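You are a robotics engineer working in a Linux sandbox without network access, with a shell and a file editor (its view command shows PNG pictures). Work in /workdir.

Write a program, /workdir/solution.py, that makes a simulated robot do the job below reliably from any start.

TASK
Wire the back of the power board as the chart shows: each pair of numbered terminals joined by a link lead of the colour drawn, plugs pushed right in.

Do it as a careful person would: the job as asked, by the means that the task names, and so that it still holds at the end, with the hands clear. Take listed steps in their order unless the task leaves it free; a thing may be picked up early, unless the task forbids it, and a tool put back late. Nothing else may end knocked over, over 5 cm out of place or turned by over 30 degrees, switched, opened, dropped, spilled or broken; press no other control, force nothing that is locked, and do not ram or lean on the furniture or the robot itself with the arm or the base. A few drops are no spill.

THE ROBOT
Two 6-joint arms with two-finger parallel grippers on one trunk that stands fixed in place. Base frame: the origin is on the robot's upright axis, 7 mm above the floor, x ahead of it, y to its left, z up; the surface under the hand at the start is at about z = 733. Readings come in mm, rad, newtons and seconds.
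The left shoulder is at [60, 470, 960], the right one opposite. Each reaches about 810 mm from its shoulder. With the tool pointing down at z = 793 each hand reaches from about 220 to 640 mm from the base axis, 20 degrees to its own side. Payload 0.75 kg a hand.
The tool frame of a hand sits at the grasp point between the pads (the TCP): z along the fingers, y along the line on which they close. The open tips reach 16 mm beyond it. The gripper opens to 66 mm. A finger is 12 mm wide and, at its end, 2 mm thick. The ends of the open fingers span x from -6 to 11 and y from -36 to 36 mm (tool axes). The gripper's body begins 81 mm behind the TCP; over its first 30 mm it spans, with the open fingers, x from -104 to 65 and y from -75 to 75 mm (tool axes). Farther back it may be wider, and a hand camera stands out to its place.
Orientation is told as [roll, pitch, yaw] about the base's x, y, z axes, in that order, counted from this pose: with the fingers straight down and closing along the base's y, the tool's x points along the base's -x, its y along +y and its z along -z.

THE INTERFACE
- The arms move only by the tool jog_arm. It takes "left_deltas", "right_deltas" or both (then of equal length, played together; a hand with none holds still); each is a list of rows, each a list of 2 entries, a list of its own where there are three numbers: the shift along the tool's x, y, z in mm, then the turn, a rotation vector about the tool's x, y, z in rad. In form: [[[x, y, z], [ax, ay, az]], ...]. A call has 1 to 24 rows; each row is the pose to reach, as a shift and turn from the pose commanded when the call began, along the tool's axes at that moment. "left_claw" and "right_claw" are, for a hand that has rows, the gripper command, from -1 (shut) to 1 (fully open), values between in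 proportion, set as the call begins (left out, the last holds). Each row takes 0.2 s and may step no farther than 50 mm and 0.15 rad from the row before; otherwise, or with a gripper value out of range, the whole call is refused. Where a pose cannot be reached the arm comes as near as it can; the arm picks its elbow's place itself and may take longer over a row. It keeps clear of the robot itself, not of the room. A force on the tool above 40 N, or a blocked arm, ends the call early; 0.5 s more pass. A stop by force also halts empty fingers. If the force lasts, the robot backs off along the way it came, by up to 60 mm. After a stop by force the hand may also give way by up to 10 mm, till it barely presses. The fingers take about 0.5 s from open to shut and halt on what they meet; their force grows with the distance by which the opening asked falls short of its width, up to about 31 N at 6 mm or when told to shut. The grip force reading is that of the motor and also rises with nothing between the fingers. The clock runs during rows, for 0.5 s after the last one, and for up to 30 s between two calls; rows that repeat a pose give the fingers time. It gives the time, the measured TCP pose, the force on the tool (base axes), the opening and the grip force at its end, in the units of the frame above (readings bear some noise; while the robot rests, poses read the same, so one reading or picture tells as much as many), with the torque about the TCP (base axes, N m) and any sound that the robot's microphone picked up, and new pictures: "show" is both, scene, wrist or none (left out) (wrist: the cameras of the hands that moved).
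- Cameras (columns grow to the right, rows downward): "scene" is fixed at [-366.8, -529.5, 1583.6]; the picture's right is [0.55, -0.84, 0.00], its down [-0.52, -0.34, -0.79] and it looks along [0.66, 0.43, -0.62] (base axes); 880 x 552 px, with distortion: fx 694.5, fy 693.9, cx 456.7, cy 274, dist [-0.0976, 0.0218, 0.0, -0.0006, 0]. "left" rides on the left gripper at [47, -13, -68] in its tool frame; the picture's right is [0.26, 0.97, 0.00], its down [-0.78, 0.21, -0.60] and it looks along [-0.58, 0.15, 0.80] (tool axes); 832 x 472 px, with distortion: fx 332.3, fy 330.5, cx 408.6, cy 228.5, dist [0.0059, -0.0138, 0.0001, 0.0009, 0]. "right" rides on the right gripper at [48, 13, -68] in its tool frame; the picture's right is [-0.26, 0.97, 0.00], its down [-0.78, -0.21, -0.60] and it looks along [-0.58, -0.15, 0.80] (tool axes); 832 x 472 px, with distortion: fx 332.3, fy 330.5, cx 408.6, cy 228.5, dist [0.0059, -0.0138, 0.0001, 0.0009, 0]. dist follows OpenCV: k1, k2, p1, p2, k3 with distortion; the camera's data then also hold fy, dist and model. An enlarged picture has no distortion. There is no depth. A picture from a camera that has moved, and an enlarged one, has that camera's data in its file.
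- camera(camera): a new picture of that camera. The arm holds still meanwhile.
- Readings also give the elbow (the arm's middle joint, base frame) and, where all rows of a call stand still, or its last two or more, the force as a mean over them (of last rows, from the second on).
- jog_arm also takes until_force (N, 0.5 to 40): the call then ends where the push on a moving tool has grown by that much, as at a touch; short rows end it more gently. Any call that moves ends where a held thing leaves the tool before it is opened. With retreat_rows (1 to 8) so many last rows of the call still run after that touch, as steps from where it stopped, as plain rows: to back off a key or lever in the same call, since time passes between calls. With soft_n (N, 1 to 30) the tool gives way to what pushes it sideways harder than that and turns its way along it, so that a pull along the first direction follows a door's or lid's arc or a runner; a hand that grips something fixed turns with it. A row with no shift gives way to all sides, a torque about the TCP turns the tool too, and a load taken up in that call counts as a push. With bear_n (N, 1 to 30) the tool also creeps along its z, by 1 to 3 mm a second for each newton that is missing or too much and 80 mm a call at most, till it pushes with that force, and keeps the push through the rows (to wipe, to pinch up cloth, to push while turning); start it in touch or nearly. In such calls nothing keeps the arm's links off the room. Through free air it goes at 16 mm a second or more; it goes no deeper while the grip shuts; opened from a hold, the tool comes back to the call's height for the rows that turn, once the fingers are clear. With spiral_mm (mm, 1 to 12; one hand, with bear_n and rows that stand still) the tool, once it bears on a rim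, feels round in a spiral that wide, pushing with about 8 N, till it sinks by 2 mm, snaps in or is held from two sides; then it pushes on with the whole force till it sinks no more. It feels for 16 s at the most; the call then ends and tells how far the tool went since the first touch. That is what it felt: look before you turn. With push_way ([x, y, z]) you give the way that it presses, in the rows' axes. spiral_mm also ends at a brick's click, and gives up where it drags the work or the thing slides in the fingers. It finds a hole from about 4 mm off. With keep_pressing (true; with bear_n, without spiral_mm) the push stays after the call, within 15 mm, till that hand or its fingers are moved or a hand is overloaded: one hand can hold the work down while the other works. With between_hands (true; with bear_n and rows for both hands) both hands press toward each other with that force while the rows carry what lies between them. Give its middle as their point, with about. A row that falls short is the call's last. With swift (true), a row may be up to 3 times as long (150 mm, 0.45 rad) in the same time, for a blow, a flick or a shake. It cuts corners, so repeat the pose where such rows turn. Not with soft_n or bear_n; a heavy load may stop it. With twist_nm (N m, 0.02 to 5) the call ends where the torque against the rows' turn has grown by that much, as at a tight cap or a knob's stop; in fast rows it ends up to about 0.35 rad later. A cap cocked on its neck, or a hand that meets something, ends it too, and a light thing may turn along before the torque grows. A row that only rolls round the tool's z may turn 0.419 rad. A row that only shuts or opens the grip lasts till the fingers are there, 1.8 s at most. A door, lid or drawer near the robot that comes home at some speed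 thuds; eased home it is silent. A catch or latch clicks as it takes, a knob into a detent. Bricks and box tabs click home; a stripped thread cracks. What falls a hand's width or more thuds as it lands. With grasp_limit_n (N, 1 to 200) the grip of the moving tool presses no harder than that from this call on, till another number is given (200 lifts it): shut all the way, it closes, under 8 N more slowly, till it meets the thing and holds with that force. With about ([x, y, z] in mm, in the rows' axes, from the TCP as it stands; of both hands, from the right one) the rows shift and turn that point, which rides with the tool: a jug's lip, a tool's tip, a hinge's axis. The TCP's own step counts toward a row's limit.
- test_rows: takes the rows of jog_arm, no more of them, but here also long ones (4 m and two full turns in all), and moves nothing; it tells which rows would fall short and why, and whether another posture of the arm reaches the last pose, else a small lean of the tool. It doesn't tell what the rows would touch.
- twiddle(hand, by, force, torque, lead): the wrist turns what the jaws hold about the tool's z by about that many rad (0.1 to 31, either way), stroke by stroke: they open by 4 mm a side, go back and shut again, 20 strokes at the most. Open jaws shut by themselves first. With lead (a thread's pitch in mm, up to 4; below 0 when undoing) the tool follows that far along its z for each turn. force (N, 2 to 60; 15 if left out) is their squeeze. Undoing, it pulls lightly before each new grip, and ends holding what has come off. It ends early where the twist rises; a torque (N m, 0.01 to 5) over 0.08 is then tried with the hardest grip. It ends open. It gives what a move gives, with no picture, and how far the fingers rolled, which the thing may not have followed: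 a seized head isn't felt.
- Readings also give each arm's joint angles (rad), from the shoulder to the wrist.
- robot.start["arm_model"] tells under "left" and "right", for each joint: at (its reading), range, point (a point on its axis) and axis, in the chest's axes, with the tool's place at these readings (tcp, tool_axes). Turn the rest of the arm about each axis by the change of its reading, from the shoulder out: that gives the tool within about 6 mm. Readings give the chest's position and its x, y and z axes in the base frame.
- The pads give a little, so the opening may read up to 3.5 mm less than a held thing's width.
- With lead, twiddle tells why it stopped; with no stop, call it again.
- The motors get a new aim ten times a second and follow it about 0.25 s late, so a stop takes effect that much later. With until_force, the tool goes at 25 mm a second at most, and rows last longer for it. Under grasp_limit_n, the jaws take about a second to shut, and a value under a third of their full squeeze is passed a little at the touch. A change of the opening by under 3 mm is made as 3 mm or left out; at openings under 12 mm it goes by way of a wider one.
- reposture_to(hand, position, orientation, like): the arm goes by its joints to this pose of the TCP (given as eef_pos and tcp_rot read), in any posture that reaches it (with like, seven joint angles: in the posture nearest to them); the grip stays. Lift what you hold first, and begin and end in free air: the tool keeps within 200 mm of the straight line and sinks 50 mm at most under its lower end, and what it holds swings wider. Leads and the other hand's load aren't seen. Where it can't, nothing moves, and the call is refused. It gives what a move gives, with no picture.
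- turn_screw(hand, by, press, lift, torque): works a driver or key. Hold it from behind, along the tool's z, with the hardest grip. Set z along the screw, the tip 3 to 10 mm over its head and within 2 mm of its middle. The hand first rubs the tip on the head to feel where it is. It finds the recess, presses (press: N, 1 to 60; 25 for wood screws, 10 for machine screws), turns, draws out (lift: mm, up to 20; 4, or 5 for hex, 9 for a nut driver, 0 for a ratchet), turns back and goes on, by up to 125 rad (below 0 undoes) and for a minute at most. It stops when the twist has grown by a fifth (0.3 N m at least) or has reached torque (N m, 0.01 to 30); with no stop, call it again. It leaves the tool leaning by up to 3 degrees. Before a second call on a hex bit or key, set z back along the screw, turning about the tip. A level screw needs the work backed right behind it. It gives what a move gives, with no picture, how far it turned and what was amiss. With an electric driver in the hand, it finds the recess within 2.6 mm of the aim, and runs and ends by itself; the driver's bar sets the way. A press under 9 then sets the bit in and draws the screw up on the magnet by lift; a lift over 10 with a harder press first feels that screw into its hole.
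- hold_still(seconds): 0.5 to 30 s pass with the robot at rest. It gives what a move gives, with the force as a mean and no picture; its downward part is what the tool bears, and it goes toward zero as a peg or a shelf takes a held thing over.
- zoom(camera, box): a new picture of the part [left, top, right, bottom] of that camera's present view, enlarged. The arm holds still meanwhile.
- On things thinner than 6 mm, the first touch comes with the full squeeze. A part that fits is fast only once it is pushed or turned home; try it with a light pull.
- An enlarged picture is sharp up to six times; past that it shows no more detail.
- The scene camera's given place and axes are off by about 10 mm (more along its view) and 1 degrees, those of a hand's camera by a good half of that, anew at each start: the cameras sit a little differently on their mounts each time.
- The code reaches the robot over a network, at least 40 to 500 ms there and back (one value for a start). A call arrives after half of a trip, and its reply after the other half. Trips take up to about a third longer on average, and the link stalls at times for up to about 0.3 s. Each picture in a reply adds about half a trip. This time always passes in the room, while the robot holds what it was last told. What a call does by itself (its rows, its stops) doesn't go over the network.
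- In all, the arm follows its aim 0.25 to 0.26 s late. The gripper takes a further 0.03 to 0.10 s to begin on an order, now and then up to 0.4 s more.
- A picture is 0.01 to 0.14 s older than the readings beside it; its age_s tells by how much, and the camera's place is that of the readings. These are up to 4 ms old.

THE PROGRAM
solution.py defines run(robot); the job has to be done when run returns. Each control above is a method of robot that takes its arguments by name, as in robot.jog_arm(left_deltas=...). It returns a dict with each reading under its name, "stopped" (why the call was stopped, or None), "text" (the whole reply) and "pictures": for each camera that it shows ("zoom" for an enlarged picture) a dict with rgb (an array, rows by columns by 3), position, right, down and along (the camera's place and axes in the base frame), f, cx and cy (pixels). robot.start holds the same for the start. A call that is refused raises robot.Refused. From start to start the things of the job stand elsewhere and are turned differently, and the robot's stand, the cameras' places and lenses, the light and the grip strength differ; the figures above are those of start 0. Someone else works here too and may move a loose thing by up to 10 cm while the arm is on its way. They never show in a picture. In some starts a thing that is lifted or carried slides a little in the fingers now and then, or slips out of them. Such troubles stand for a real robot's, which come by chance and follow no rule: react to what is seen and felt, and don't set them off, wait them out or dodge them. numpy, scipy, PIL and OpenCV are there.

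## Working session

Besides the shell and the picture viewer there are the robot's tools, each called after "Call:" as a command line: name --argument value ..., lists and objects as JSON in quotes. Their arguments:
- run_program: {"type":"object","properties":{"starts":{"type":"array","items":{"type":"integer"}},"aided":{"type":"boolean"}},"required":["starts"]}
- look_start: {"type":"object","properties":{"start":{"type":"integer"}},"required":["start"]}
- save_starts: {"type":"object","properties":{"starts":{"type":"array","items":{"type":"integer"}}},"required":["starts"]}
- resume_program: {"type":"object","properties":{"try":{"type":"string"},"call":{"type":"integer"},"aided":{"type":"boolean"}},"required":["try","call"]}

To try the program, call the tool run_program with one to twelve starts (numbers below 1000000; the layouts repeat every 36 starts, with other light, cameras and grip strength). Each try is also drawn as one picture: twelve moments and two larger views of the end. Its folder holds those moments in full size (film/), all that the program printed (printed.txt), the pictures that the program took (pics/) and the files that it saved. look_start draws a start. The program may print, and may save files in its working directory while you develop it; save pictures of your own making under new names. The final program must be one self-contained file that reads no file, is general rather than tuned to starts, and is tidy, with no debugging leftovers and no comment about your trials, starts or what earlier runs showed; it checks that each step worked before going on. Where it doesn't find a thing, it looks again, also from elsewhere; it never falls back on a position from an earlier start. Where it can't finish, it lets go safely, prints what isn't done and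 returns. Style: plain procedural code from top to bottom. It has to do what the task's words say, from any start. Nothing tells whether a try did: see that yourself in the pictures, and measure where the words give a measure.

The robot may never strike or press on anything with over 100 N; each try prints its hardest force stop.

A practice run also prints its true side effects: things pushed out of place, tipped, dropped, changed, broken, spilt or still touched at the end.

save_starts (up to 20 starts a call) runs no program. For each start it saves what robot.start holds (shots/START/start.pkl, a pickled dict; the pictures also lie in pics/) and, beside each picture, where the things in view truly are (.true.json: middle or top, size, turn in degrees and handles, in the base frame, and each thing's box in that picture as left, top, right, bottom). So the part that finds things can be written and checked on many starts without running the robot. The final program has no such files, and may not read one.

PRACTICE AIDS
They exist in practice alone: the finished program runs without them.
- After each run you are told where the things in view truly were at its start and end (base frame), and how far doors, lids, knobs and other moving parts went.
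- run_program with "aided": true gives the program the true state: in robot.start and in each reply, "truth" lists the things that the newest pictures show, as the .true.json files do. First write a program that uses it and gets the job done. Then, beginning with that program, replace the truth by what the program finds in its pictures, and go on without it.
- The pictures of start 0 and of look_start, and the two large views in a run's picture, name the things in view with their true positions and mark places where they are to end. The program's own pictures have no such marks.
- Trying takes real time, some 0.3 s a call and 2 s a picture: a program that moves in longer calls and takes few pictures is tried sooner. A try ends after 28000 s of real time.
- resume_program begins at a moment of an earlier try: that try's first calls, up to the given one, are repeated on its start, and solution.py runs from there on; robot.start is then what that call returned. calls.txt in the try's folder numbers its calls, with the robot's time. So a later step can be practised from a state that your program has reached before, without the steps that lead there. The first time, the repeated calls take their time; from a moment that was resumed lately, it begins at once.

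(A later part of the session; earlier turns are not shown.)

View /workdir/tmp/m.png

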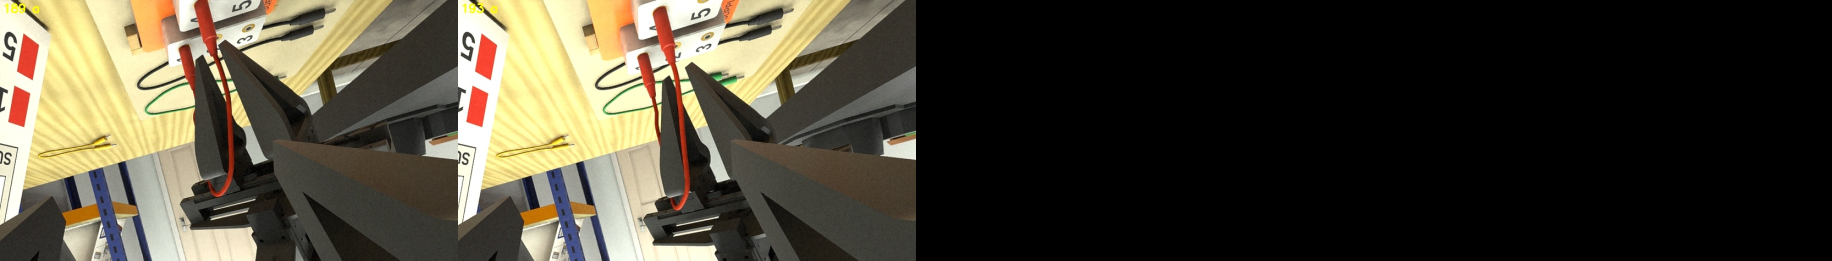

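```bash
cd /workdir && wc -l src/*.py && cat src/h_fit.py
```

```text
   56 src/a_head.py
   88 src/b_kin.py
  171 src/c_motion.py
  280 src/d_board.py
  260 src/e_plugs.py
   72 src/f_room.py
  185 src/g_pick.py
  284 src/h_fit.py
  175 src/j_job.py
 1571 total
# ---------------------------------------------------------------- fitting plugs

def upright_pose(hand, number, axis, tip):
    """The roomiest attitude that holds a plug upright over a socket, and its merit; under 0 it will not do."""
    hole, best = socket_at(number), (-9.0, None)
    fixed, lean = obstacles(hole, level(5)), from_rotvec(unit(np.cross(axis, UP)) * np.arccos(axis[2]))
    for skew in np.arange(-1.5, 1.51, 0.1):
        R = attitude(bearing(hand, hole) + skew) @ lean
        margin = min(joint_margin(hand, inverse(hand, hole + z * UP - R @ tip, R)) for z in (-14, 20))
        if margin > 0 and axis[2] > np.cos(1.0):
            room = clearance(fixed, hole - 10 * UP - R @ tip, R, 15)
            merit = (min(room, 9) + 1) / 10 + 3 * min(margin, 0.15) - 0.1 * abs(skew)
            best = max(best, (merit, R), key=lambda entry: entry[0])
    return best


def best_angle(hand, number):
    """The angle between plug and fingers that suits a socket best, allowing for a swivel that is a little off."""
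    angles = np.arange(0.26, 0.9, 0.07)
    axes = np.stack([np.sin(angles), 0 * angles, np.cos(angles)], 1)
    merits = np.array([upright_pose(hand, number, axis, GRIP + 30 * axis)[0] for axis in axes]) - angles
    return angles[1 + np.min([merits[:-2], merits[1:-1], merits[2:]], 0).argmax()]


def swivel(hand, held, angle):
    """Turn a loosely held plug in the fingers by walking the hand round its pin, which bears on a corner stop."""
    side, pivot = SIDE[hand], from_board(np.add(STOPS[hand], [(0.5, 3, -2)[W.misses[hand] % 3], 0, 0]))
    length, fixed = np.linalg.norm(held.tip - GRIP) - 1.5, obstacles(pivot, level(MAT + 1))
    plans = []
    for skew in (0.17, 0.0, 0.3):
        for roll in (0.3, 0.2, 0.1):
            frame = rot_z(W.board[3] - side * (np.pi / 2 + skew)) @ rot_x(side * roll)
            poses = []
            for tilt, inside in np.linspace([0.68, held.angle], [np.clip(angle, 0.5, 0.68), angle], 12):
                R = frame @ attitude(0, tilt)
                poses.append((pivot - R @ (GRIP + length * np.array([np.sin(inside), 0, np.cos(inside)])), R))
            margin = min(joint_margin(hand, inverse(hand, *poses[k])) for k in (0, 6, 11))
            room = min(clearance(fixed, *poses[k], 9) for k in (0, 6, 11))
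            plans.append((min(room, 6) + 100 * min(margin, 0.05), frame, poses))
    _, frame, poses = max(plans, key=lambda plan: plan[0])
    R = poses[0][1]
    start = pivot - R @ (held.tip - 1.5 * held.axis) + 5 * frame[:, 0]
    travel(hand, start + 20 * frame[:, 2] - 20 * heading(W.board[3]), R, level(35))
    check_hold(hand)
    move(hand, start + 8 * frame[:, 2], R, step=8)
    settle(hand, start, R, 1.2, 3)
    grip(hand, 0, 7)
    follow(hand, [inverse(hand, p - frame[:, 0], R) for p, R in poses[:1] + poses + poses[-1:]], push=0 * UP)
    grip(hand, 0)
    shift(hand, 3 * frame[:, 0], step=3, push=0 * UP)
    shift(hand, 45 * frame[:, 2] - 15 * heading(W.board[3]))


def point_out(hand, colour, number):
    """Swivel the held plug until it points out of the fingers as a socket needs it."""
    held, angle, beyond = see_held(hand, colour), best_angle(hand, number), 0.1
    for _ in range(4):
        if held.score < 0.12 or held.angle > 1.9 or abs(held.axis[1]) > 0.25 or (held.base - GRIP) @ held.axis < 5:
            raise Trouble("a plug sits askew in the fingers")
        if held.angle < angle + 0.2:
            return held
        swivel(hand, held, angle - beyond)
        before, held = held.angle, see_held(hand, colour)
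        if held.angle > min(before - 0.1, angle + 0.55):
            W.misses[hand] += 1
        else:
            beyond += 0.7 * (held.angle - angle)
    return held


def hold_over(hand, held, number, height):
    """Bring the held plug upright over a socket, at a height on the way; gives it as seen there, and the attitude."""
    axis = held.axis
    for allowed in (0.05, 0.06, 0.1):
        merit, R = upright_pose(hand, number, axis, held.tip)
        if merit < 0:
            raise Trouble("a plug sits awkwardly in the fingers")
        p = socket_at(number) - R @ held.tip
        if to_board(pose(hand)[0])[0] < -70:
            travel(hand, from_board([-80, SOCKETS[number - 1, 1], height]) - R @ held.tip, R, level(40))
        if np.linalg.norm(pose(hand)[0] - p) > 35 or np.sum(pose(hand)[1] * R) < 2.9:
            travel(hand, p + min(height, 40) * UP, R, p[2] + height)
        move(hand, p + 12 * UP, R, step=8)
        seen = see_held(hand, held.colour)
        held = seen if seen.score > min(held.score, 0.3) else held
        held.view = seen.view
        if held.axis @ axis > np.cos(allowed):
            return held, R
        axis = unit(held.axis + axis) if held.axis @ axis > np.cos(0.1) else held.axis
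    raise Trouble("a plug would not stay upright")


def ring_near(view, number):
    """Where a picture shows a socket's ring, or None."""
    hole = socket_at(number)
    rings = find_rings(view, hole - [14, 14, 0], (112, 112), 0.25)
    rings = rings[np.linalg.norm(rings - hole, axis=1) < 5]
    return rings[0] if len(rings) else None


def feel_in(hand, tip, R, ring, beside):
    """Feel a pin into a socket and push it on as far as the grip allows; tells where the tip is, from the ring.

    A touch beside the ring first tells how far the tip really is from the camera.
    """
    def place():
        p, axes = pose(hand)
        return p + axes @ tip - ring

    def go(to, **options):
        move(hand, ring + to - R @ tip, R, **options)
        check_hold(hand)
        return place()

    go(beside + 5 * UP, step=5)
    for depth in (2, 4.5, 7):
        touch = go(beside - depth * UP, step=2, push=0 * UP)[2]
        if touch + depth > 2.2 or pressing(hand) > 9:
            break
    sight = unit(tip - camera_pose(hand, np.zeros(3), np.eye(3))[0])
    tip = tip - sight * np.clip(touch, -5, 3) / (R @ sight)[2]
    offsets = np.mgrid[-4:4.1:0.25, -4:4.1:0.25, 0:1].reshape(3, -1).T
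    chance = np.exp(-np.linalg.norm(offsets, axis=1) / 0.7)
    for _ in range(7):
        aim = offsets[cv2.GaussianBlur(chance.reshape(33, 33), (0, 0), 3).argmax()]
        go(place() * [1, 1, 0] + 4 * UP, step=4, push=0 * UP)
        go(aim + 3 * UP, step=4)
        landed = go(aim - 3.5 * UP, step=2, push=-1.5 * UP)
        if landed[2] < -1.6:
            aim = landed * [1, 1, 0]
            for force in (4, 8, 12, 14, 16):
                landed = go(aim + (landed[2] - 2.5) * UP, step=2, push=-force * UP)
                if landed[2] < -8 or pressing(hand) > 20 or (force > 10 and landed[2] > -3.5):
                    break
            if landed[2] < -3.5:
                break
        chance *= 1 - 0.9 * np.exp(-(np.linalg.norm((offsets - landed)[:, :2], axis=1) / 1.2) ** 4)
    relax(hand)
    return landed


def insert(hand, held, number, height):
    """Get the held plug's pin well into a socket.

    Tells where the socket was felt, how far the plug stands out, and the way to a cord that lies close by.
    """
    for attempt in range(3):
        held, R = hold_over(hand, held, number, height)
        ring = ring_near(held.view, number)
        ring = socket_at(number) if ring is None else ring
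        cord = cord_across(held.view, ring)
        beside = unit(R[:, 0] * [1, 1, 0]) if cord is None else -cord
        landed = feel_in(hand, held.tip, R, ring, 6.5 * rot_z(2.1 * attempt) @ beside)
        if landed[2] < -4.5:
            return ring + landed * [1, 1, 0], W.board[4] * PIN + landed[2], cord
        shift(hand, 12 * UP, step=4)
    raise Trouble("the pin did not go in")


def push_home(hand, p, R, sway):
    """Press straight down over a place, then rocking to all sides, with a force that is kept by its reading."""
    excess = 0.0
    for force, x, y in ((12, 0, 0), (22, 0, 0), (28, 0, 0), (30, 1, 0), (30, -1, 0), (30, 0, 1), (30, 0, -1), (32, 0, 0)):
        z = pose(hand)[0][2]
        try:
            move(hand, np.r_[p[:2], z], R, step=1, push=np.array([sway * x, sway * y, excess - force]))
        except Trouble:
            return False
        if z - pose(hand)[0][2] < 0.6 or pressing(hand) > force:
            excess = np.clip(excess + 0.6 * (pressing(hand) - force), -8, 15)
    relax(hand)
    return True


def press(hand, R, hole, gap, sway):
    """Take a plug that stands in its socket by the tail and push it home; tells how far it still stands out."""
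    scale, lean = W.board[4], -R[2, 0]
    edge = FINGERTIP + [3.5 * lean, 0, 0]
    p = hole + (scale * BODY + gap + 2 + (5.1 - 3.5 * lean) * lean) * UP - R @ edge
    for _ in range(4):
        grip(hand, 15)
        move(hand, p, R, step=6)
        settle(hand, p, R, 1.0, 3)
        grip(hand, 0)
        if 3.2 < opening(hand) / scale < 7.4:
            break
        p = p + (5 * UP if opening(hand) > 5 else 4 * R[:, 2])
    else:
        raise Trouble("a plug's tail could not be taken")
    push_home(hand, p, R, sway)
    # The tail tapers, so the opening tells how far above the plug's body the fingertips hold it.
    tips = pose(hand)[0] + pose(hand)[1] @ edge
    gap = tips[2] - hole[2] - scale * BODY - 2.7 * (6.6 * scale - opening(hand)) - lean
    if not -3.5 < gap < scale * PIN or not 3.2 < opening(hand) / scale < 7.4:
        raise Trouble("the fingers slid off a plug's tail")
    return gap


def rake(hand, R, hole, way):
    """Draw the open fingertips along the block past a plug, to push out a cord that is caught under it."""
    ahead, fixed = unit(-R[:, 0] * [1, 1, 0]), obstacles(hole, level(5))
    p = hole - 5.1 * R[2, 0] * UP - R @ FINGERTIP - 13 * (1 - abs(way @ ahead)) * ahead
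    start, end = (next((p + far * way for far in fars if clearance(fixed, p + far * way, R, 13) > -1), p)
                  for fars in ((-6, -4, -2), (11, 8, 5, 3)))
    if clearance(fixed, start, R, 13) < -3:
        return False
    grip(hand, 17)
    move(hand, start + 26 * UP, R, step=5)
    move(hand, start, R, step=3, push=-2 * UP)
    grip(hand, 13)
    move(hand, end, R, step=2, push=2 * way)
    move(hand, p + 26 * UP, R, step=4, push=0 * UP, width=17)
    return True


def rise(hand, height):
    """Go up step by step; False as soon as something holds the hand back."""
    (p, R), forces = pose(hand), []
    for z in np.arange(p[2] + 9, height + 9, 9):
        move(hand, *lifted(hand, p, R, z), step=5, push=0 * UP)
        forces.append(pressing(hand))
        if z - pose(hand)[0][2] > 2 and forces[-1] < np.median(forces[:3]) - 2:
            return False
    return True


def withdraw(hand, hole, lean):
    """Leave a fitted plug.

    A standing loop of cord may have slipped over the shoulder on a finger's back, and would lift the board with it.
    Leaning back about the fingertips frees it.
    """
    (p, R), fixed = pose(hand), obstacles(hole, level(5))
    tips = p + R @ FINGERTIP + 2 * UP
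    for lean, turn, width in ((lean, 0, 16), (0.6, 0, 12), (0.6, 0.4, 20), (0.6, -0.4, 20), (-0.3, 0, 12)):
        grip(hand, width)
        for share in (1, 0.75, 0.5, 0.25, 0):
            leaning = rot_z(share * turn) @ R @ rot_y(-share * lean)
            p = tips - leaning @ FINGERTIP
            if reaches(hand, p, leaning) and leaning[2, 2] < -0.55 and clearance(fixed, p, leaning, width) > 0:
                break
        move(hand, p, leaning, step=5, push=0 * UP)
        if rise(hand, level(75)):
            return
        move(hand, tips - R @ FINGERTIP, R, step=5, push=0 * UP)
    raise Trouble("the hand is caught in a cord")


def seat(hand, number, hole, gap, cord):
    """Push a plug that stands in its socket right in, raking from under it a cord that keeps it out."""
    R, allowed = pose(hand)[1], 1.6 if cord is None else 1.0
    ways = [rot_z(turn * np.pi / 2) @ unit(-R[:, 0] * [1, 1, 0]) for turn in (0, 2, 1, 3)]
    gap = press(hand, R, hole, gap, 3)
    if gap > allowed:
        again = press(hand, R, hole, gap, 6)
        gap = again if again < gap - 1.5 else (gap + again) / 2
    for way in ways if cord is None else sorted(ways, key=lambda way: -way @ cord):
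        if gap > allowed and rake(hand, R, hole, way):
            again = press(hand, R, hole, gap, 5)
            gap = again if again < gap - 1.5 else (gap + again) / 2
    (W.home if gap <= allowed else W.proud).add(number)
    grip(hand, 16)
    shift(hand, 12 * UP - 30 * R[:, 2], step=15)


def revisit(hand, number):
    """Look whether a plug stands in a socket after all, and if so seat it."""
    hole, angle = socket_at(number), best_angle(hand, number)
    axis = np.array([np.sin(angle), 0, np.cos(angle)])
    R = upright_pose(hand, number, axis, GRIP + 30 * axis)[1]
    take_turn(hand)
    travel(hand, *lifted(hand, hole - R @ (FINGERTIP + [0, 0, 20]), R, level(85)), level(100), width=30)
    for aside in (0, 18, -36):
        shift(hand, aside * R[:, 1] - abs(aside) / 3 * R[:, 2])
        view = look_at(hand, hole + 15 * UP, 32)
        plug = standing_plug(view, W.fitted[number], number)
        if plug:
            move(hand, *lifted(hand, hole - R @ (FINGERTIP + [0, 0, 15]), R, level(72)), step=8)
            return seat(hand, number, hole, max((plug.base - hole)[2], 0) + 1, None)
        if ring_near(view, number) is not None:
            break
    del W.fitted[number]
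```

```bash
cd /workdir && cat src/j_job.py && cat build.py && cat ed.py && cat dev/dbg.py && cat dev/full.py dev/e19.py
```

```text
# ---------------------------------------------------------------- the job

def nearest_hand(point):
    return min(HANDS, key=lambda hand: distance(hand, point))


def search_spots():
    """Places to look at, beside the board first."""
    places = ((-110, 280), (0, 510), (-120, 80), (0, 80), (30, 290), (-110, 540), (130, 450), (30, 650))
    return [from_board([x, side * y, MAT]) for x, y in places for side in (1, -1)]


def take_stock():
    """Note where the leads' plugs lie beside the board, by colour and side."""
    for hand in reversed(HANDS):
        for spot in search_spots()[HANDS.index(hand):4:2]:
            view = survey(hand, spot)
            for colour in COLOURS:
                if (colour, hand) not in W.stock:
                    plugs = [plug for plug in loose_plugs(view, colour, 2, lambda place: 0.45) if plug.score > 0.3]
                    if plugs:
                        W.stock[colour, hand] = np.array([middle(plug) for plug in plugs])


def choose_lead(colour, *numbers):
    """The lead for a link, with the order of its two sockets and the hand for each."""
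    long = colour in ("black", "green")
    far = {hand: max(distance(hand, socket_at(n)) for n in numbers) for hand in HANDS}
    from_stop = {hand: min(np.linalg.norm(SOCKETS[n - 1] - STOPS[hand][:2]) for n in numbers) for hand in HANDS}
    hand = min((h for h in HANDS if long or from_stop[h] < 190),
               key=lambda h: max(far[h], 640) + 40 * ((colour, h) not in W.stock) + 0.1 * from_stop[h])
    ends = [(n, nearest_hand(socket_at(n)) if long and distance(hand, socket_at(n)) > 660 else hand)
            for n in sorted(numbers, key=lambda n: np.linalg.norm(SOCKETS[n - 1] - STOPS[hand][:2]))]
    if long and (colour, ends[0][1]) not in W.stock:
        ends.reverse()
    side = ends[0][1] if (colour, ends[0][1]) in W.stock else OTHER[ends[0][1]]
    place = np.mean(W.stock.pop((colour, side), [lane_spot(hand, 0)]), 0)
    return SimpleNamespace(colour=colour, long=long, ends=ends, place=place)


def search(lead):
    """The handiest loose plug of a lead: near where it was last, else wherever it may have got to."""
    others = [place for (colour, _), places in W.stock.items() if colour == lead.colour for place in places]
    tether = 430 if lead.long else 260

    def beyond(place):
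        return np.linalg.norm(place - socket_at(lead.anchor)) - tether if lead.anchor else 0

    def doubt(place):
        away = np.linalg.norm(place - lead.place)
        foreign = beyond(place) > 0 or any(np.linalg.norm(place - other) < min(away, 150) for other in others)
        return foreign + min(away / 1000, 0.2)

    spots = sorted((spot for spot in search_spots() if beyond(spot) < 70), key=lambda s: np.linalg.norm(s - lead.place))
    best = None
    for count, spot in enumerate([lead.place] + spots):
        view = survey(lead.hand if distance(lead.hand, spot) < 620 else nearest_hand(spot), spot)
        for plug in loose_plugs(view, lead.colour, 1 if lead.anchor and len(lead.tried) < 2 else 2, doubt):
            failures = sum(np.linalg.norm((plug.base - place)[:2]) < 8 for place in lead.tried)
            for hand in HANDS:
                if distance(hand, plug.base) < 760:
                    cost = (plan_grasp(hand, plug).cost + 3 * failures + 4 * (hand != lead.hand)
                            + 3 * max(0.5 - plug.score, 0) + 12 * (plug.score < SURE))
                    best = (cost, plug, hand) if best is None or cost < best[0] else best
        if best and best[0] < (12 if lead.anchor else 8.5) + 3 * count:
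            break
    if best is None:
        raise Trouble("no loose %s plug was found" % lead.colour)
    return best[1:]


def stage(hand, lead, number):
    """Lay the held plug in front of the board for the hand that is to fit it."""
    side = SIDE[lead.hand]
    spot = lane_spot(lead.hand, SOCKETS[(lead.anchor or number) - 1, 1] if hand == lead.hand else -300 * side)
    while hand != lead.hand and side * spot[1] < 0:
        spot = lane_spot(lead.hand, to_board(spot)[1] + 10 * side)
    if not lead.anchor and not lead.long:
        trail_down(hand, spot + 110 * SIDE[hand] * heading(W.board[3] + np.pi / 2), spot)
    lead.place = spot
    put_down(hand, spot)


def fit_plug(lead, number):
    """One try at getting a plug of a lead into a socket."""
    plug, hand = search(lead)
    lead.place = middle(plug) if plug.score > SURE else lead.place
    lead.tried.append(plug.base)
    if not pick(hand, plug) or hand != lead.hand:
        stage(hand, lead, number)
        return
    trailing = not lead.anchor and not lead.long
    if trailing:
        lead.place = lane_spot(hand, (STOPS[hand][1] + SOCKETS[number - 1, 1]) / 2 - 50 * SIDE[hand])
        trail_down(hand, lead.place, from_board(STOPS[hand]))
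    held = point_out(hand, lead.colour, number)
    W.fitted[number] = lead.colour
    seat(hand, number, *insert(hand, held, number, 18 if trailing else 50))


def let_go(spot_for):
    """After a mishap, put down what is still held and get the hands clear; tells where it was put, if anywhere."""
    spot = None
    for hand in HANDS:
        try:
            relax(hand)
            over_board = ground(pose(hand)[0] + pose(hand)[1] @ [15, 0, 40]) > pose(hand)[0][2] - 45 > level(MAT + 10)
            if 1.2 < opening(hand) < 12 and not over_board:
                move(hand, *lifted(hand, *pose(hand), level(70)), step=10)
                spot = spot_for(hand)
                put_down(hand, spot)
        except Trouble as trouble:
            print("While putting a plug down:", trouble)
        try:
            if opening(hand) < 15:
                grip(hand, 18)
            if pose(hand)[0][2] < level(85):
                move(hand, *lifted(hand, *pose(hand), level(90)), step=15)
        except Trouble as trouble:
            print("While getting clear:", trouble)
    return spot


def wire(lead):
    """Fit those of a lead's plugs that are not right in yet."""
    for number, lead.hand in lead.ends:
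        lead.anchor, lead.tried = next((n for n, _ in lead.ends if n != number and n in W.fitted), None), []
        for _ in range(10):
            if number in W.home | W.proud:
                break
            try:
                if number in W.fitted:
                    revisit(lead.hand, number)
                else:
                    fit_plug(lead, number)
            except Trouble as trouble:
                print("Socket %d: %s" % (number, trouble))
                spot = let_go(lambda hand: lane_spot(hand, SOCKETS[(lead.anchor or number) - 1, 1]))
                lead.place = lead.place if spot is None else spot
        if number not in W.fitted:
            return


def check_board():
    """Look over the board and strike off each socket that shows its bare ring and no plug."""
    for hand in HANDS:
        survey(hand, from_board([-45, 70 * SIDE[hand], 0]))
        view = look_at(hand, from_board([0, 70 * SIDE[hand], 0]), 100)
        for number, colour in list(W.fitted.items()):
            if (ring_near(view, number) is not None
                    and likeness(view, colour, socket_at(number)[None], -UP[None], (2.5,))[0] < 0.1):
                print("Socket %d is empty again" % number)
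                W.home.discard(number)


def run(robot):
    begin(robot)
    try:
        calibrate()
        take_stock()
        leads = []
        for link in LINKS:
            leads.append(choose_lead(*link))
            wire(leads[-1])
        check_board()
        W.proud.clear()
        for lead in leads:
            wire(lead)
        for hand in HANDS:
            take_turn(hand)
    except Trouble as trouble:
        print("Stopped:", trouble)
        let_go(lambda hand: lane_spot(hand, 0))
    undone = ["%d to %d (%s)" % (a, b, colour) for colour, a, b in LINKS if {a, b} - W.home]
    print("Not done: " + ", ".join(undone) if undone else "All seven links are plugged in.")
import sys,glob,pickle,zlib,base64
# build.py [driver [checkpoint]]
src=''.join(open(f).read() for f in sorted(glob.glob('src/*.py')))
if len(sys.argv)>1:
    src+=open('dev/dbg.py').read()
    if len(sys.argv)>2:
        f=glob.glob(sys.argv[2])[0]; b=open(f,'rb').read(); print(f,'call',pickle.loads(b)[0])
        src+='STATE=%r\n'%base64.b64encode(zlib.compress(b))
    src+=open('dev/'+sys.argv[1]+'.py').read()
open('solution.py','w').write(src.rstrip()+'\n')
compile(src,'solution.py','exec')
def sub(f,a,b):
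    f='src/'+f+'.py' if '/' not in f else f
    s=open(f).read(); assert s.count(a)==1,(f,a,s.count(a)); open(f,'w').write(s.replace(a,b))
def func(f,name,new):
    f='src/'+f+'.py'; s=open(f).read(); i=s.index('def %s('%name); j=s.find('\n\n\n',i); j=len(s) if j<0 else j
    open(f,'w').write(s[:i]+new.strip('\n')+s[j:])
# ---------------------------------------------------------------- development only
import pickle, base64, zlib, time, traceback
np.set_printoptions(suppress=True, linewidth=170, precision=2)
LOG=[]; DBG=SimpleNamespace(n=0,truth=[],scene=None)
class Spy:
    def __init__(s,r): s.r=r; s.start=r.start; s.Refused=r.Refused; DBG.truth=r.start.get('truth') or []
    def __getattr__(s,name):
        def f(**kw):
            out=getattr(s.r,name)(**kw); DBG.n+=1
            if out.get('truth'): DBG.truth=out['truth']
            LOG.append((DBG.n,name,kw,{k:v for k,v in out.items() if k!='pictures'}))
            return out
        return f
def checkpoint(name):
    st={k:v for k,v in vars(W).items() if k not in('robot',)}
    st['reading']={k:v for k,v in W.reading.items() if k not in('pictures','truth')}
    pickle.dump((DBG.n,st),open(f'ck_{name}.pkl','wb')); say('ck',name)
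def restore(robot):
    DBG.n,st=pickle.loads(zlib.decompress(base64.b64decode(STATE))); vars(W).update(st); W.robot=Spy(robot)
    if 'left_eef_pos' in robot.start: W.reading=robot.start
    if not hasattr(W,'aim'): W.aim={}; W.strain={}; forget_aim('left'); forget_aim('right')
def dump(): pickle.dump(LOG,open('log.pkl','wb'))
def tplugs(colour=''): return [t for t in DBG.truth if colour+' link plug' in t['name']]
def near(hand):
    p,R=pose(hand); t=min(tplugs(),key=lambda t:np.linalg.norm(t['centre']-p))
    return f"plug{t['centre']} y{t.get('yaw')} t{t.get('tilt')} intool{np.round(R.T@(np.array(t['centre'])-p),1)}"
def stt(h):
    r=W.reading; return f"p{np.round(pose(h)[0],1)} F{r[h+'_wrist_force']} w{r[h+'_gripper_width']} s{np.round(W.strain[h]*1000).astype(int)}"
def szoom(P,half=60):
    if DBG.scene is None: DBG.scene=as_view(W.robot.camera(camera='scene')['pictures']['scene'])
    u=project(DBG.scene,np.array(P,float))
    r=W.robot.zoom(camera='scene',box=[int(v) for v in (max(0,u[0]-half*1.75),max(0,u[1]-half),min(880,u[0]+half*1.75),min(552,u[1]+half))]); savepic((r['pictures']['zoom']['rgb']*1.4).clip(0,255).astype(np.uint8),'scene')
def aimbox(hand,P,half):
    C,R=camera_pose(hand,*pose(hand)); u=project(SimpleNamespace(C=C,R=R,K=W.lens[hand]),np.array(P,float))
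    w=half*832/472; x=np.clip(u[0],w,832-w); y=np.clip(u[1],half,472-half)
    return look(hand,(x-w,y-half,x+w,y+half))
rad=np.radians
def watch(hand,P,az,el,dist,go=True):
    """put a camera so that it sees P from about azimuth az, elevation el"""
    best=None; rng=np.random.default_rng(0)
    for k in range(6000):
        s=rng.uniform()**2; a,e,d=az+s*rng.uniform(-1,1),el+s*rng.uniform(-.1,.4),dist+s*rng.uniform(0,200)
        cost=abs(a-az)+abs(e-el)+(d-dist)/400
        if best is not None and cost>best[0]: continue
        R=attitude(a+rng.uniform(-.6,.6),rng.uniform(-.3,1.3),rng.uniform(-.3,.3)); C=P-d*(heading(a)*np.cos(e)-UP*np.sin(e))
        c0,A=camera_pose(hand,np.zeros(3),R); p=C-c0; x,y,z=A.T@(P-C)
        if z<=0 or abs(x/z)>.6 or not -.55<y/z<-.15 or p[2]<W.top+45: continue
        body=p+np.array([[65,0,-81],[65,0,-200],[0,0,-270]])@R.T
        if (body[:,2]<np.where(body[:,0]<220,870,810)).any(): continue
        q=inverse(hand,p,R)
        if joint_margin(hand,q)>0.05: best=(cost,q,(a,e,d))
    if best is None: print('no watch pose'); return
    print('watch',np.array(best[2]))
    if go: swing(hand,best[1],width=66)
def lean_of(hand):
    """in-hand angle of the nearest plug from truth"""
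    p,R=pose(hand); t=min(tplugs(),key=lambda t:np.linalg.norm(t['centre']-p)); a,b=rad(t.get('yaw',0)-90),rad(t['tilt'])
    c=[R.T@(s*heading(a)*np.sin(b)-UP*np.cos(b)) for s in(1,-1)]; c+=[-x for x in c]; d=min([x for x in c if x[0]+x[2]>0],key=lambda d:abs(d[1]))
    return 'inhand %.0f/%.0f'%(np.degrees(np.arctan2(d[0],d[2])),np.degrees(d[1]))

def drawplug(im,v,pl,col=(255,255,0),txt=None):
    s=W.board[4]; sight=unit(pl.base-v.C); ac=unit(np.cross(pl.axis,sight)); al=np.cross(sight,ac)*abs(pl.axis@sight)
    half=[(PIN,.4,1),(PIN,1.1,0),(PIN-2,1.75,0),(0,1.75,4.6),(0,3.6,3.5),(0,5,0),(-BODY,5,0),(-BODY,3.6,-3.5),(-BODY-TAIL,2.6,0)]
    P=pl.base+s*np.array(half+[(a,-b,c) for a,b,c in half[::-1]])@np.array([pl.axis,ac,al]); u=project(v,P)
    cv2.polylines(im,[np.round(u.clip(-9e3,9e3)*16).astype(np.int32)],True,col,1,cv2.LINE_AA,4)
    cv2.putText(im,txt if txt is not None else '%.2f'%pl.score,tuple(int(x) for x in u[0].clip(-9e3,9e3)+[14,0]),0,.5,col,1,cv2.LINE_AA)

DBG.k=0; DBG.views=[]; DBG.verbose=False
def keep(kind,v,**kw):
    u=SimpleNamespace(**{k:x for k,x in vars(v).items() if k!='layers'}); u.rgb=cv2.imencode('.jpg',v.rgb,[1,97,cv2.IMWRITE_JPEG_SAMPLING_FACTOR,0x111111])[1]; u.board=W.board.copy()
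    DBG.views.append((v.hand,kind,u,DBG.truth,kw))
def savepic(im,name):
    DBG.k+=1; cv2.putText(im,f'{DBG.n} {name}',(5,22),0,.7,(255,255,0),2); cv2.imwrite(f'd{DBG.n:04d}_{name}.jpg',im[...,::-1])
def truth_held(hand,colour):
    p,R=pose(hand); ts=tplugs(colour)
    if not ts: return ''
    t=min(ts,key=lambda t:np.linalg.norm(t['centre']-p)); return f"truth{t['centre']} y{t.get('yaw')} t{t.get('tilt')}" if np.linalg.norm(t['centre']-p)<60 else ''
def wrap(name,after=None,before=None):
    if name not in globals(): return
    f=globals()[name]
    def g(*a,**k):
        if before: before(*a,**k)
        r=f(*a,**k)
        if after: after(r,*a,**k)
        return r
    globals()[name]=g
def say(*a): print(f'[{DBG.n}]',*a,file=open('say.txt','a'))
def tnear(P,colour):
    ts=tplugs(colour)
    if not ts: return ''
    t=min(ts,key=lambda t:np.linalg.norm(t['centre']-P)); return 'truth d%s t%s'%(np.round(t['centre']-P).astype(int).tolist(),t.get('tilt')) if np.linalg.norm(t['centre']-P)<40 else ''
def _loose(r,v,colour,*a):
    if not DBG.searching: return
    im=v.rgb.copy()
    for p in r: drawplug(im,v,p,(0,255,255))
    savepic(im,'survey'); keep('survey',v,colour=colour,n=DBG.n); say('survey',v.hand,colour,to_board(v.spot).round(),[(to_board(p.base)[:2].round().astype(int).tolist(),round(float(p.score),2)) for p in r])
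DBG.searching=False
def _recognise(r,views,guess):
    kind='inspect' if len(views)>1 else 'confirm'; ims=[]
    for v in views:
        im=v.rgb.copy(); dot=project(v,middle(guess)).clip(-9e3,9e3).astype(int); cv2.circle(im,tuple(dot),4,(255,0,255),-1)
        if r is not None: drawcont(im,v,r.base,r.axis)
        ims.append(cv2.resize(im,(832,472)) if len(views)==1 else cv2.resize(im,(832,472))[:,208:624]); keep(kind,v,colour=guess.colour,n=DBG.n,base=guess.base,axis=guess.axis)
    savepic(np.hstack(ims),kind+('_no' if r is None else ''))
    if r is None: say(kind,'NONE',guess.colour,to_board(middle(guess)).round(),'%.2f'%guess.score)
    else: say(kind,r.colour,to_board(r.base),r.axis,'s%d'%(100*r.score),'t%.0f'%np.degrees(np.arccos(-r.axis[2])),'moved',r.base-guess.base,tnear(r.base-11*r.axis,r.colour))
def _held(r,v,colour,*a):
    hand=v.hand; p,R=v.tool; im=v.rgb.copy(); drawcont(im,v,p+R@r.base,R@r.axis); savepic(im,'held'); keep('held',v,colour=colour,n=DBG.n)
    a=R@r.axis; say('held angle %.0f y %.1f out %.1f tip'%(np.degrees(r.angle),np.degrees(r.axis[1]),(r.base-GRIP)@r.axis),r.tip,'s%d'%(100*r.score),'w',opening(hand),'world y%.0f t%.0f'%(np.degrees(np.arctan2(a[1],a[0]))-90,np.degrees(np.arccos(-a[2]))),truth_held(hand,colour))
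def _follow(r,hand,path,push=None,**k):
    if r: say('STOPPED',r)
    if DBG.verbose: p,R=pose(hand); g,A=forward(hand,path[-1]); say('   at',to_board(p+R@[10,0,35])*W.board[4],'miss',p-g+(R-A)@[10,0,35],'push',push,'F',W.reading[hand+'_wrist_force'],'w',opening(hand))
def verbose(on): return lambda *a,**k: setattr(DBG,'verbose',on)
def _seat(r,h,n,hole,gap,cord):
    DBG.verbose=False; v=look_at(h,hole+10*UP,36); savepic(v.rgb.copy(),'seated'); keep('seated',v,hole=hole,n=DBG.n,number=n,fitted=dict(W.fitted))
    ts=[t for t in tplugs() if np.linalg.norm((t['centre']-hole)[:2])<14]; say('SEATED',n,n in W.home,'cord',cord,[(t['centre'],t.get('tilt')) for t in ts])
def _press(r,h,R,hole,gap,sway): say('PRESS %s gap %.2f lean %.2f w %.2f d %.0f F %.1f was %.1f'%(h,r,-R[2,0],opening(h)/W.board[4],distance(h,hole),pressing(h),gap))
def final_truth():
    out={}
    for h,ns in (('left',range(1,9)),('right',range(9,15))):
        survey(h,from_board([-70,80*SIDE[h],0]))
        for n in ns:
            v=look_at(h,socket_at(n)+15*UP,20); keep('end',v,number=n,n=DBG.n); c=[l[0] for l in LINKS if n in l[1:]][0]
            ts=[t for t in tplugs(c) if np.linalg.norm((t['centre']-socket_at(n))[:2])<14]
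            out[n]=ts[0]['centre'][2] if ts else None
    zs=[z for z in out.values() if z]; m=np.median(zs) if zs else 0
    print('END z',m,'odd',{n:z and z-m for n,z in out.items() if z is None or abs(z-m)>1})
def overview(h):
    v=survey(h,from_board([-45,40*SIDE[h],0])); savepic(v.rgb.copy(),'board')
def hooks():
    global print
    import builtins
    def print(*a,**k):
        if 'file' in k: builtins.print(*a,**k)
        else: say('!!',*a); builtins.print(f'[{DBG.n}]',*[str(x)[:70] for x in a])
    wrap('look',lambda r,*a:setattr(DBG,'last',r)); wrap('loose_plugs',_loose); wrap('recognise',_recognise); wrap('held_plug',_held); wrap('follow',_follow)
    wrap('search',lambda r,l:(setattr(DBG,'searching',False),say('chosen',to_board(r[0].base).round(),r[1])),lambda l:setattr(DBG,'searching',True))
    wrap('plan_grasp',lambda r,h,p,*a:say('   plan',h,'%.2f'%r.cost,getattr(r,'width',None),getattr(r,'fit_to_use',None)))
    wrap('pick',lambda r,h,*a:say('picked',r,'w',opening(h)))
    wrap('ring_near',lambda r,v,n:say('ring',n,None if r is None else r-socket_at(n)))
    wrap('press',_press); wrap('rake',lambda r,h,R,hole,w:print('rake',r)); wrap('revisit',None,lambda h,n:print('revisit',n)); wrap('standing_plug',_standing); wrap('pick',verbose(False),verbose(True)); wrap('insert',verbose(False),verbose(True)); wrap('seat',_seat,verbose(True)); wrap('let_go',None,lambda *a:(setattr(DBG,'verbose',False),setattr(DBG,'searching',False),savepic(look(min(HANDS,key=lambda h:-np.linalg.norm(pose(h)[0]-parking(h)))).rgb.copy(),'trouble')))
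    wrap('swivel',verbose(False),lambda h,held,a,*k:(say('swivel to %.0f'%np.degrees(a),k),setattr(DBG,'verbose',True)))
    wrap('fit_plug',None,lambda l,n:say('=== FIT',l.colour,n,l.hand)); wrap('stage',None,lambda *a:say('stage'))
    wrap('take_stock',lambda r:say('stock',{k:to_board(p)[:,:2].round().astype(int).tolist() for k,p in W.stock.items()}))
    DBG.wired=0
    def _wire(r,l):
        DBG.wired+=1
        if DBG.wired<=7: overview(min(HANDS,key=lambda h:abs(pose(h)[0][1]))); checkpoint('w%d'%DBG.wired)
    wrap('wire',_wire); wrap('check_board',lambda r:savepic(DBG.last.rgb.copy(),'final'))
def finish(): pickle.dump(DBG.views,open('views.pkl','wb'))
def drawcont(im,v,base,axis,col=(0,255,255)):
    a,b,w=contour(v,base[None],axis[None])
    for s,e,k in zip(a[0],b[0],w[0]):
        if k>0.2: cv2.line(im,tuple(np.round(s.clip(-9e3,9e3)*16).astype(int)),tuple(np.round(e.clip(-9e3,9e3)*16).astype(int)),col,1,cv2.LINE_AA,4)
def _standing(r,v,c,n):
    im=v.rgb.copy(); keep('standing',v,number=n,n=DBG.n)
    if r: drawcont(im,v,r.base,r.axis)
    savepic(im,'standing'); say('standing',n,r and '%.2f gap %.1f'%(r.score,(r.base-socket_at(n))[2]))
_run=run
def run(robot):
    hooks()
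    try:
        _run(Spy(robot))
        if DBG.truth: final_truth()
    except Exception: traceback.print_exc(file=__import__('sys').stdout)
    finish()
def run(robot):
    restore(robot); hooks(); DBG.n=178; h='left'
    for k in HANDS: forget_aim(k)
    P=socket_at(4)+70*UP
    watch('right',P,rad(100),rad(15),230); grip(h,16); p,R=pose(h)
    for k in range(6): move(h,p+(k%2)*2*UP,R)
    DBG.verbose=True
    def pic(*a): savepic((aimbox('right',P,130).rgb*1.5).clip(0,255).astype(np.uint8),'a')
    wrap('rise',lambda r,*a:(print('rise',r),pic()),pic)
    withdraw(h,socket_at(4),LEAN)
LEAN=0
```

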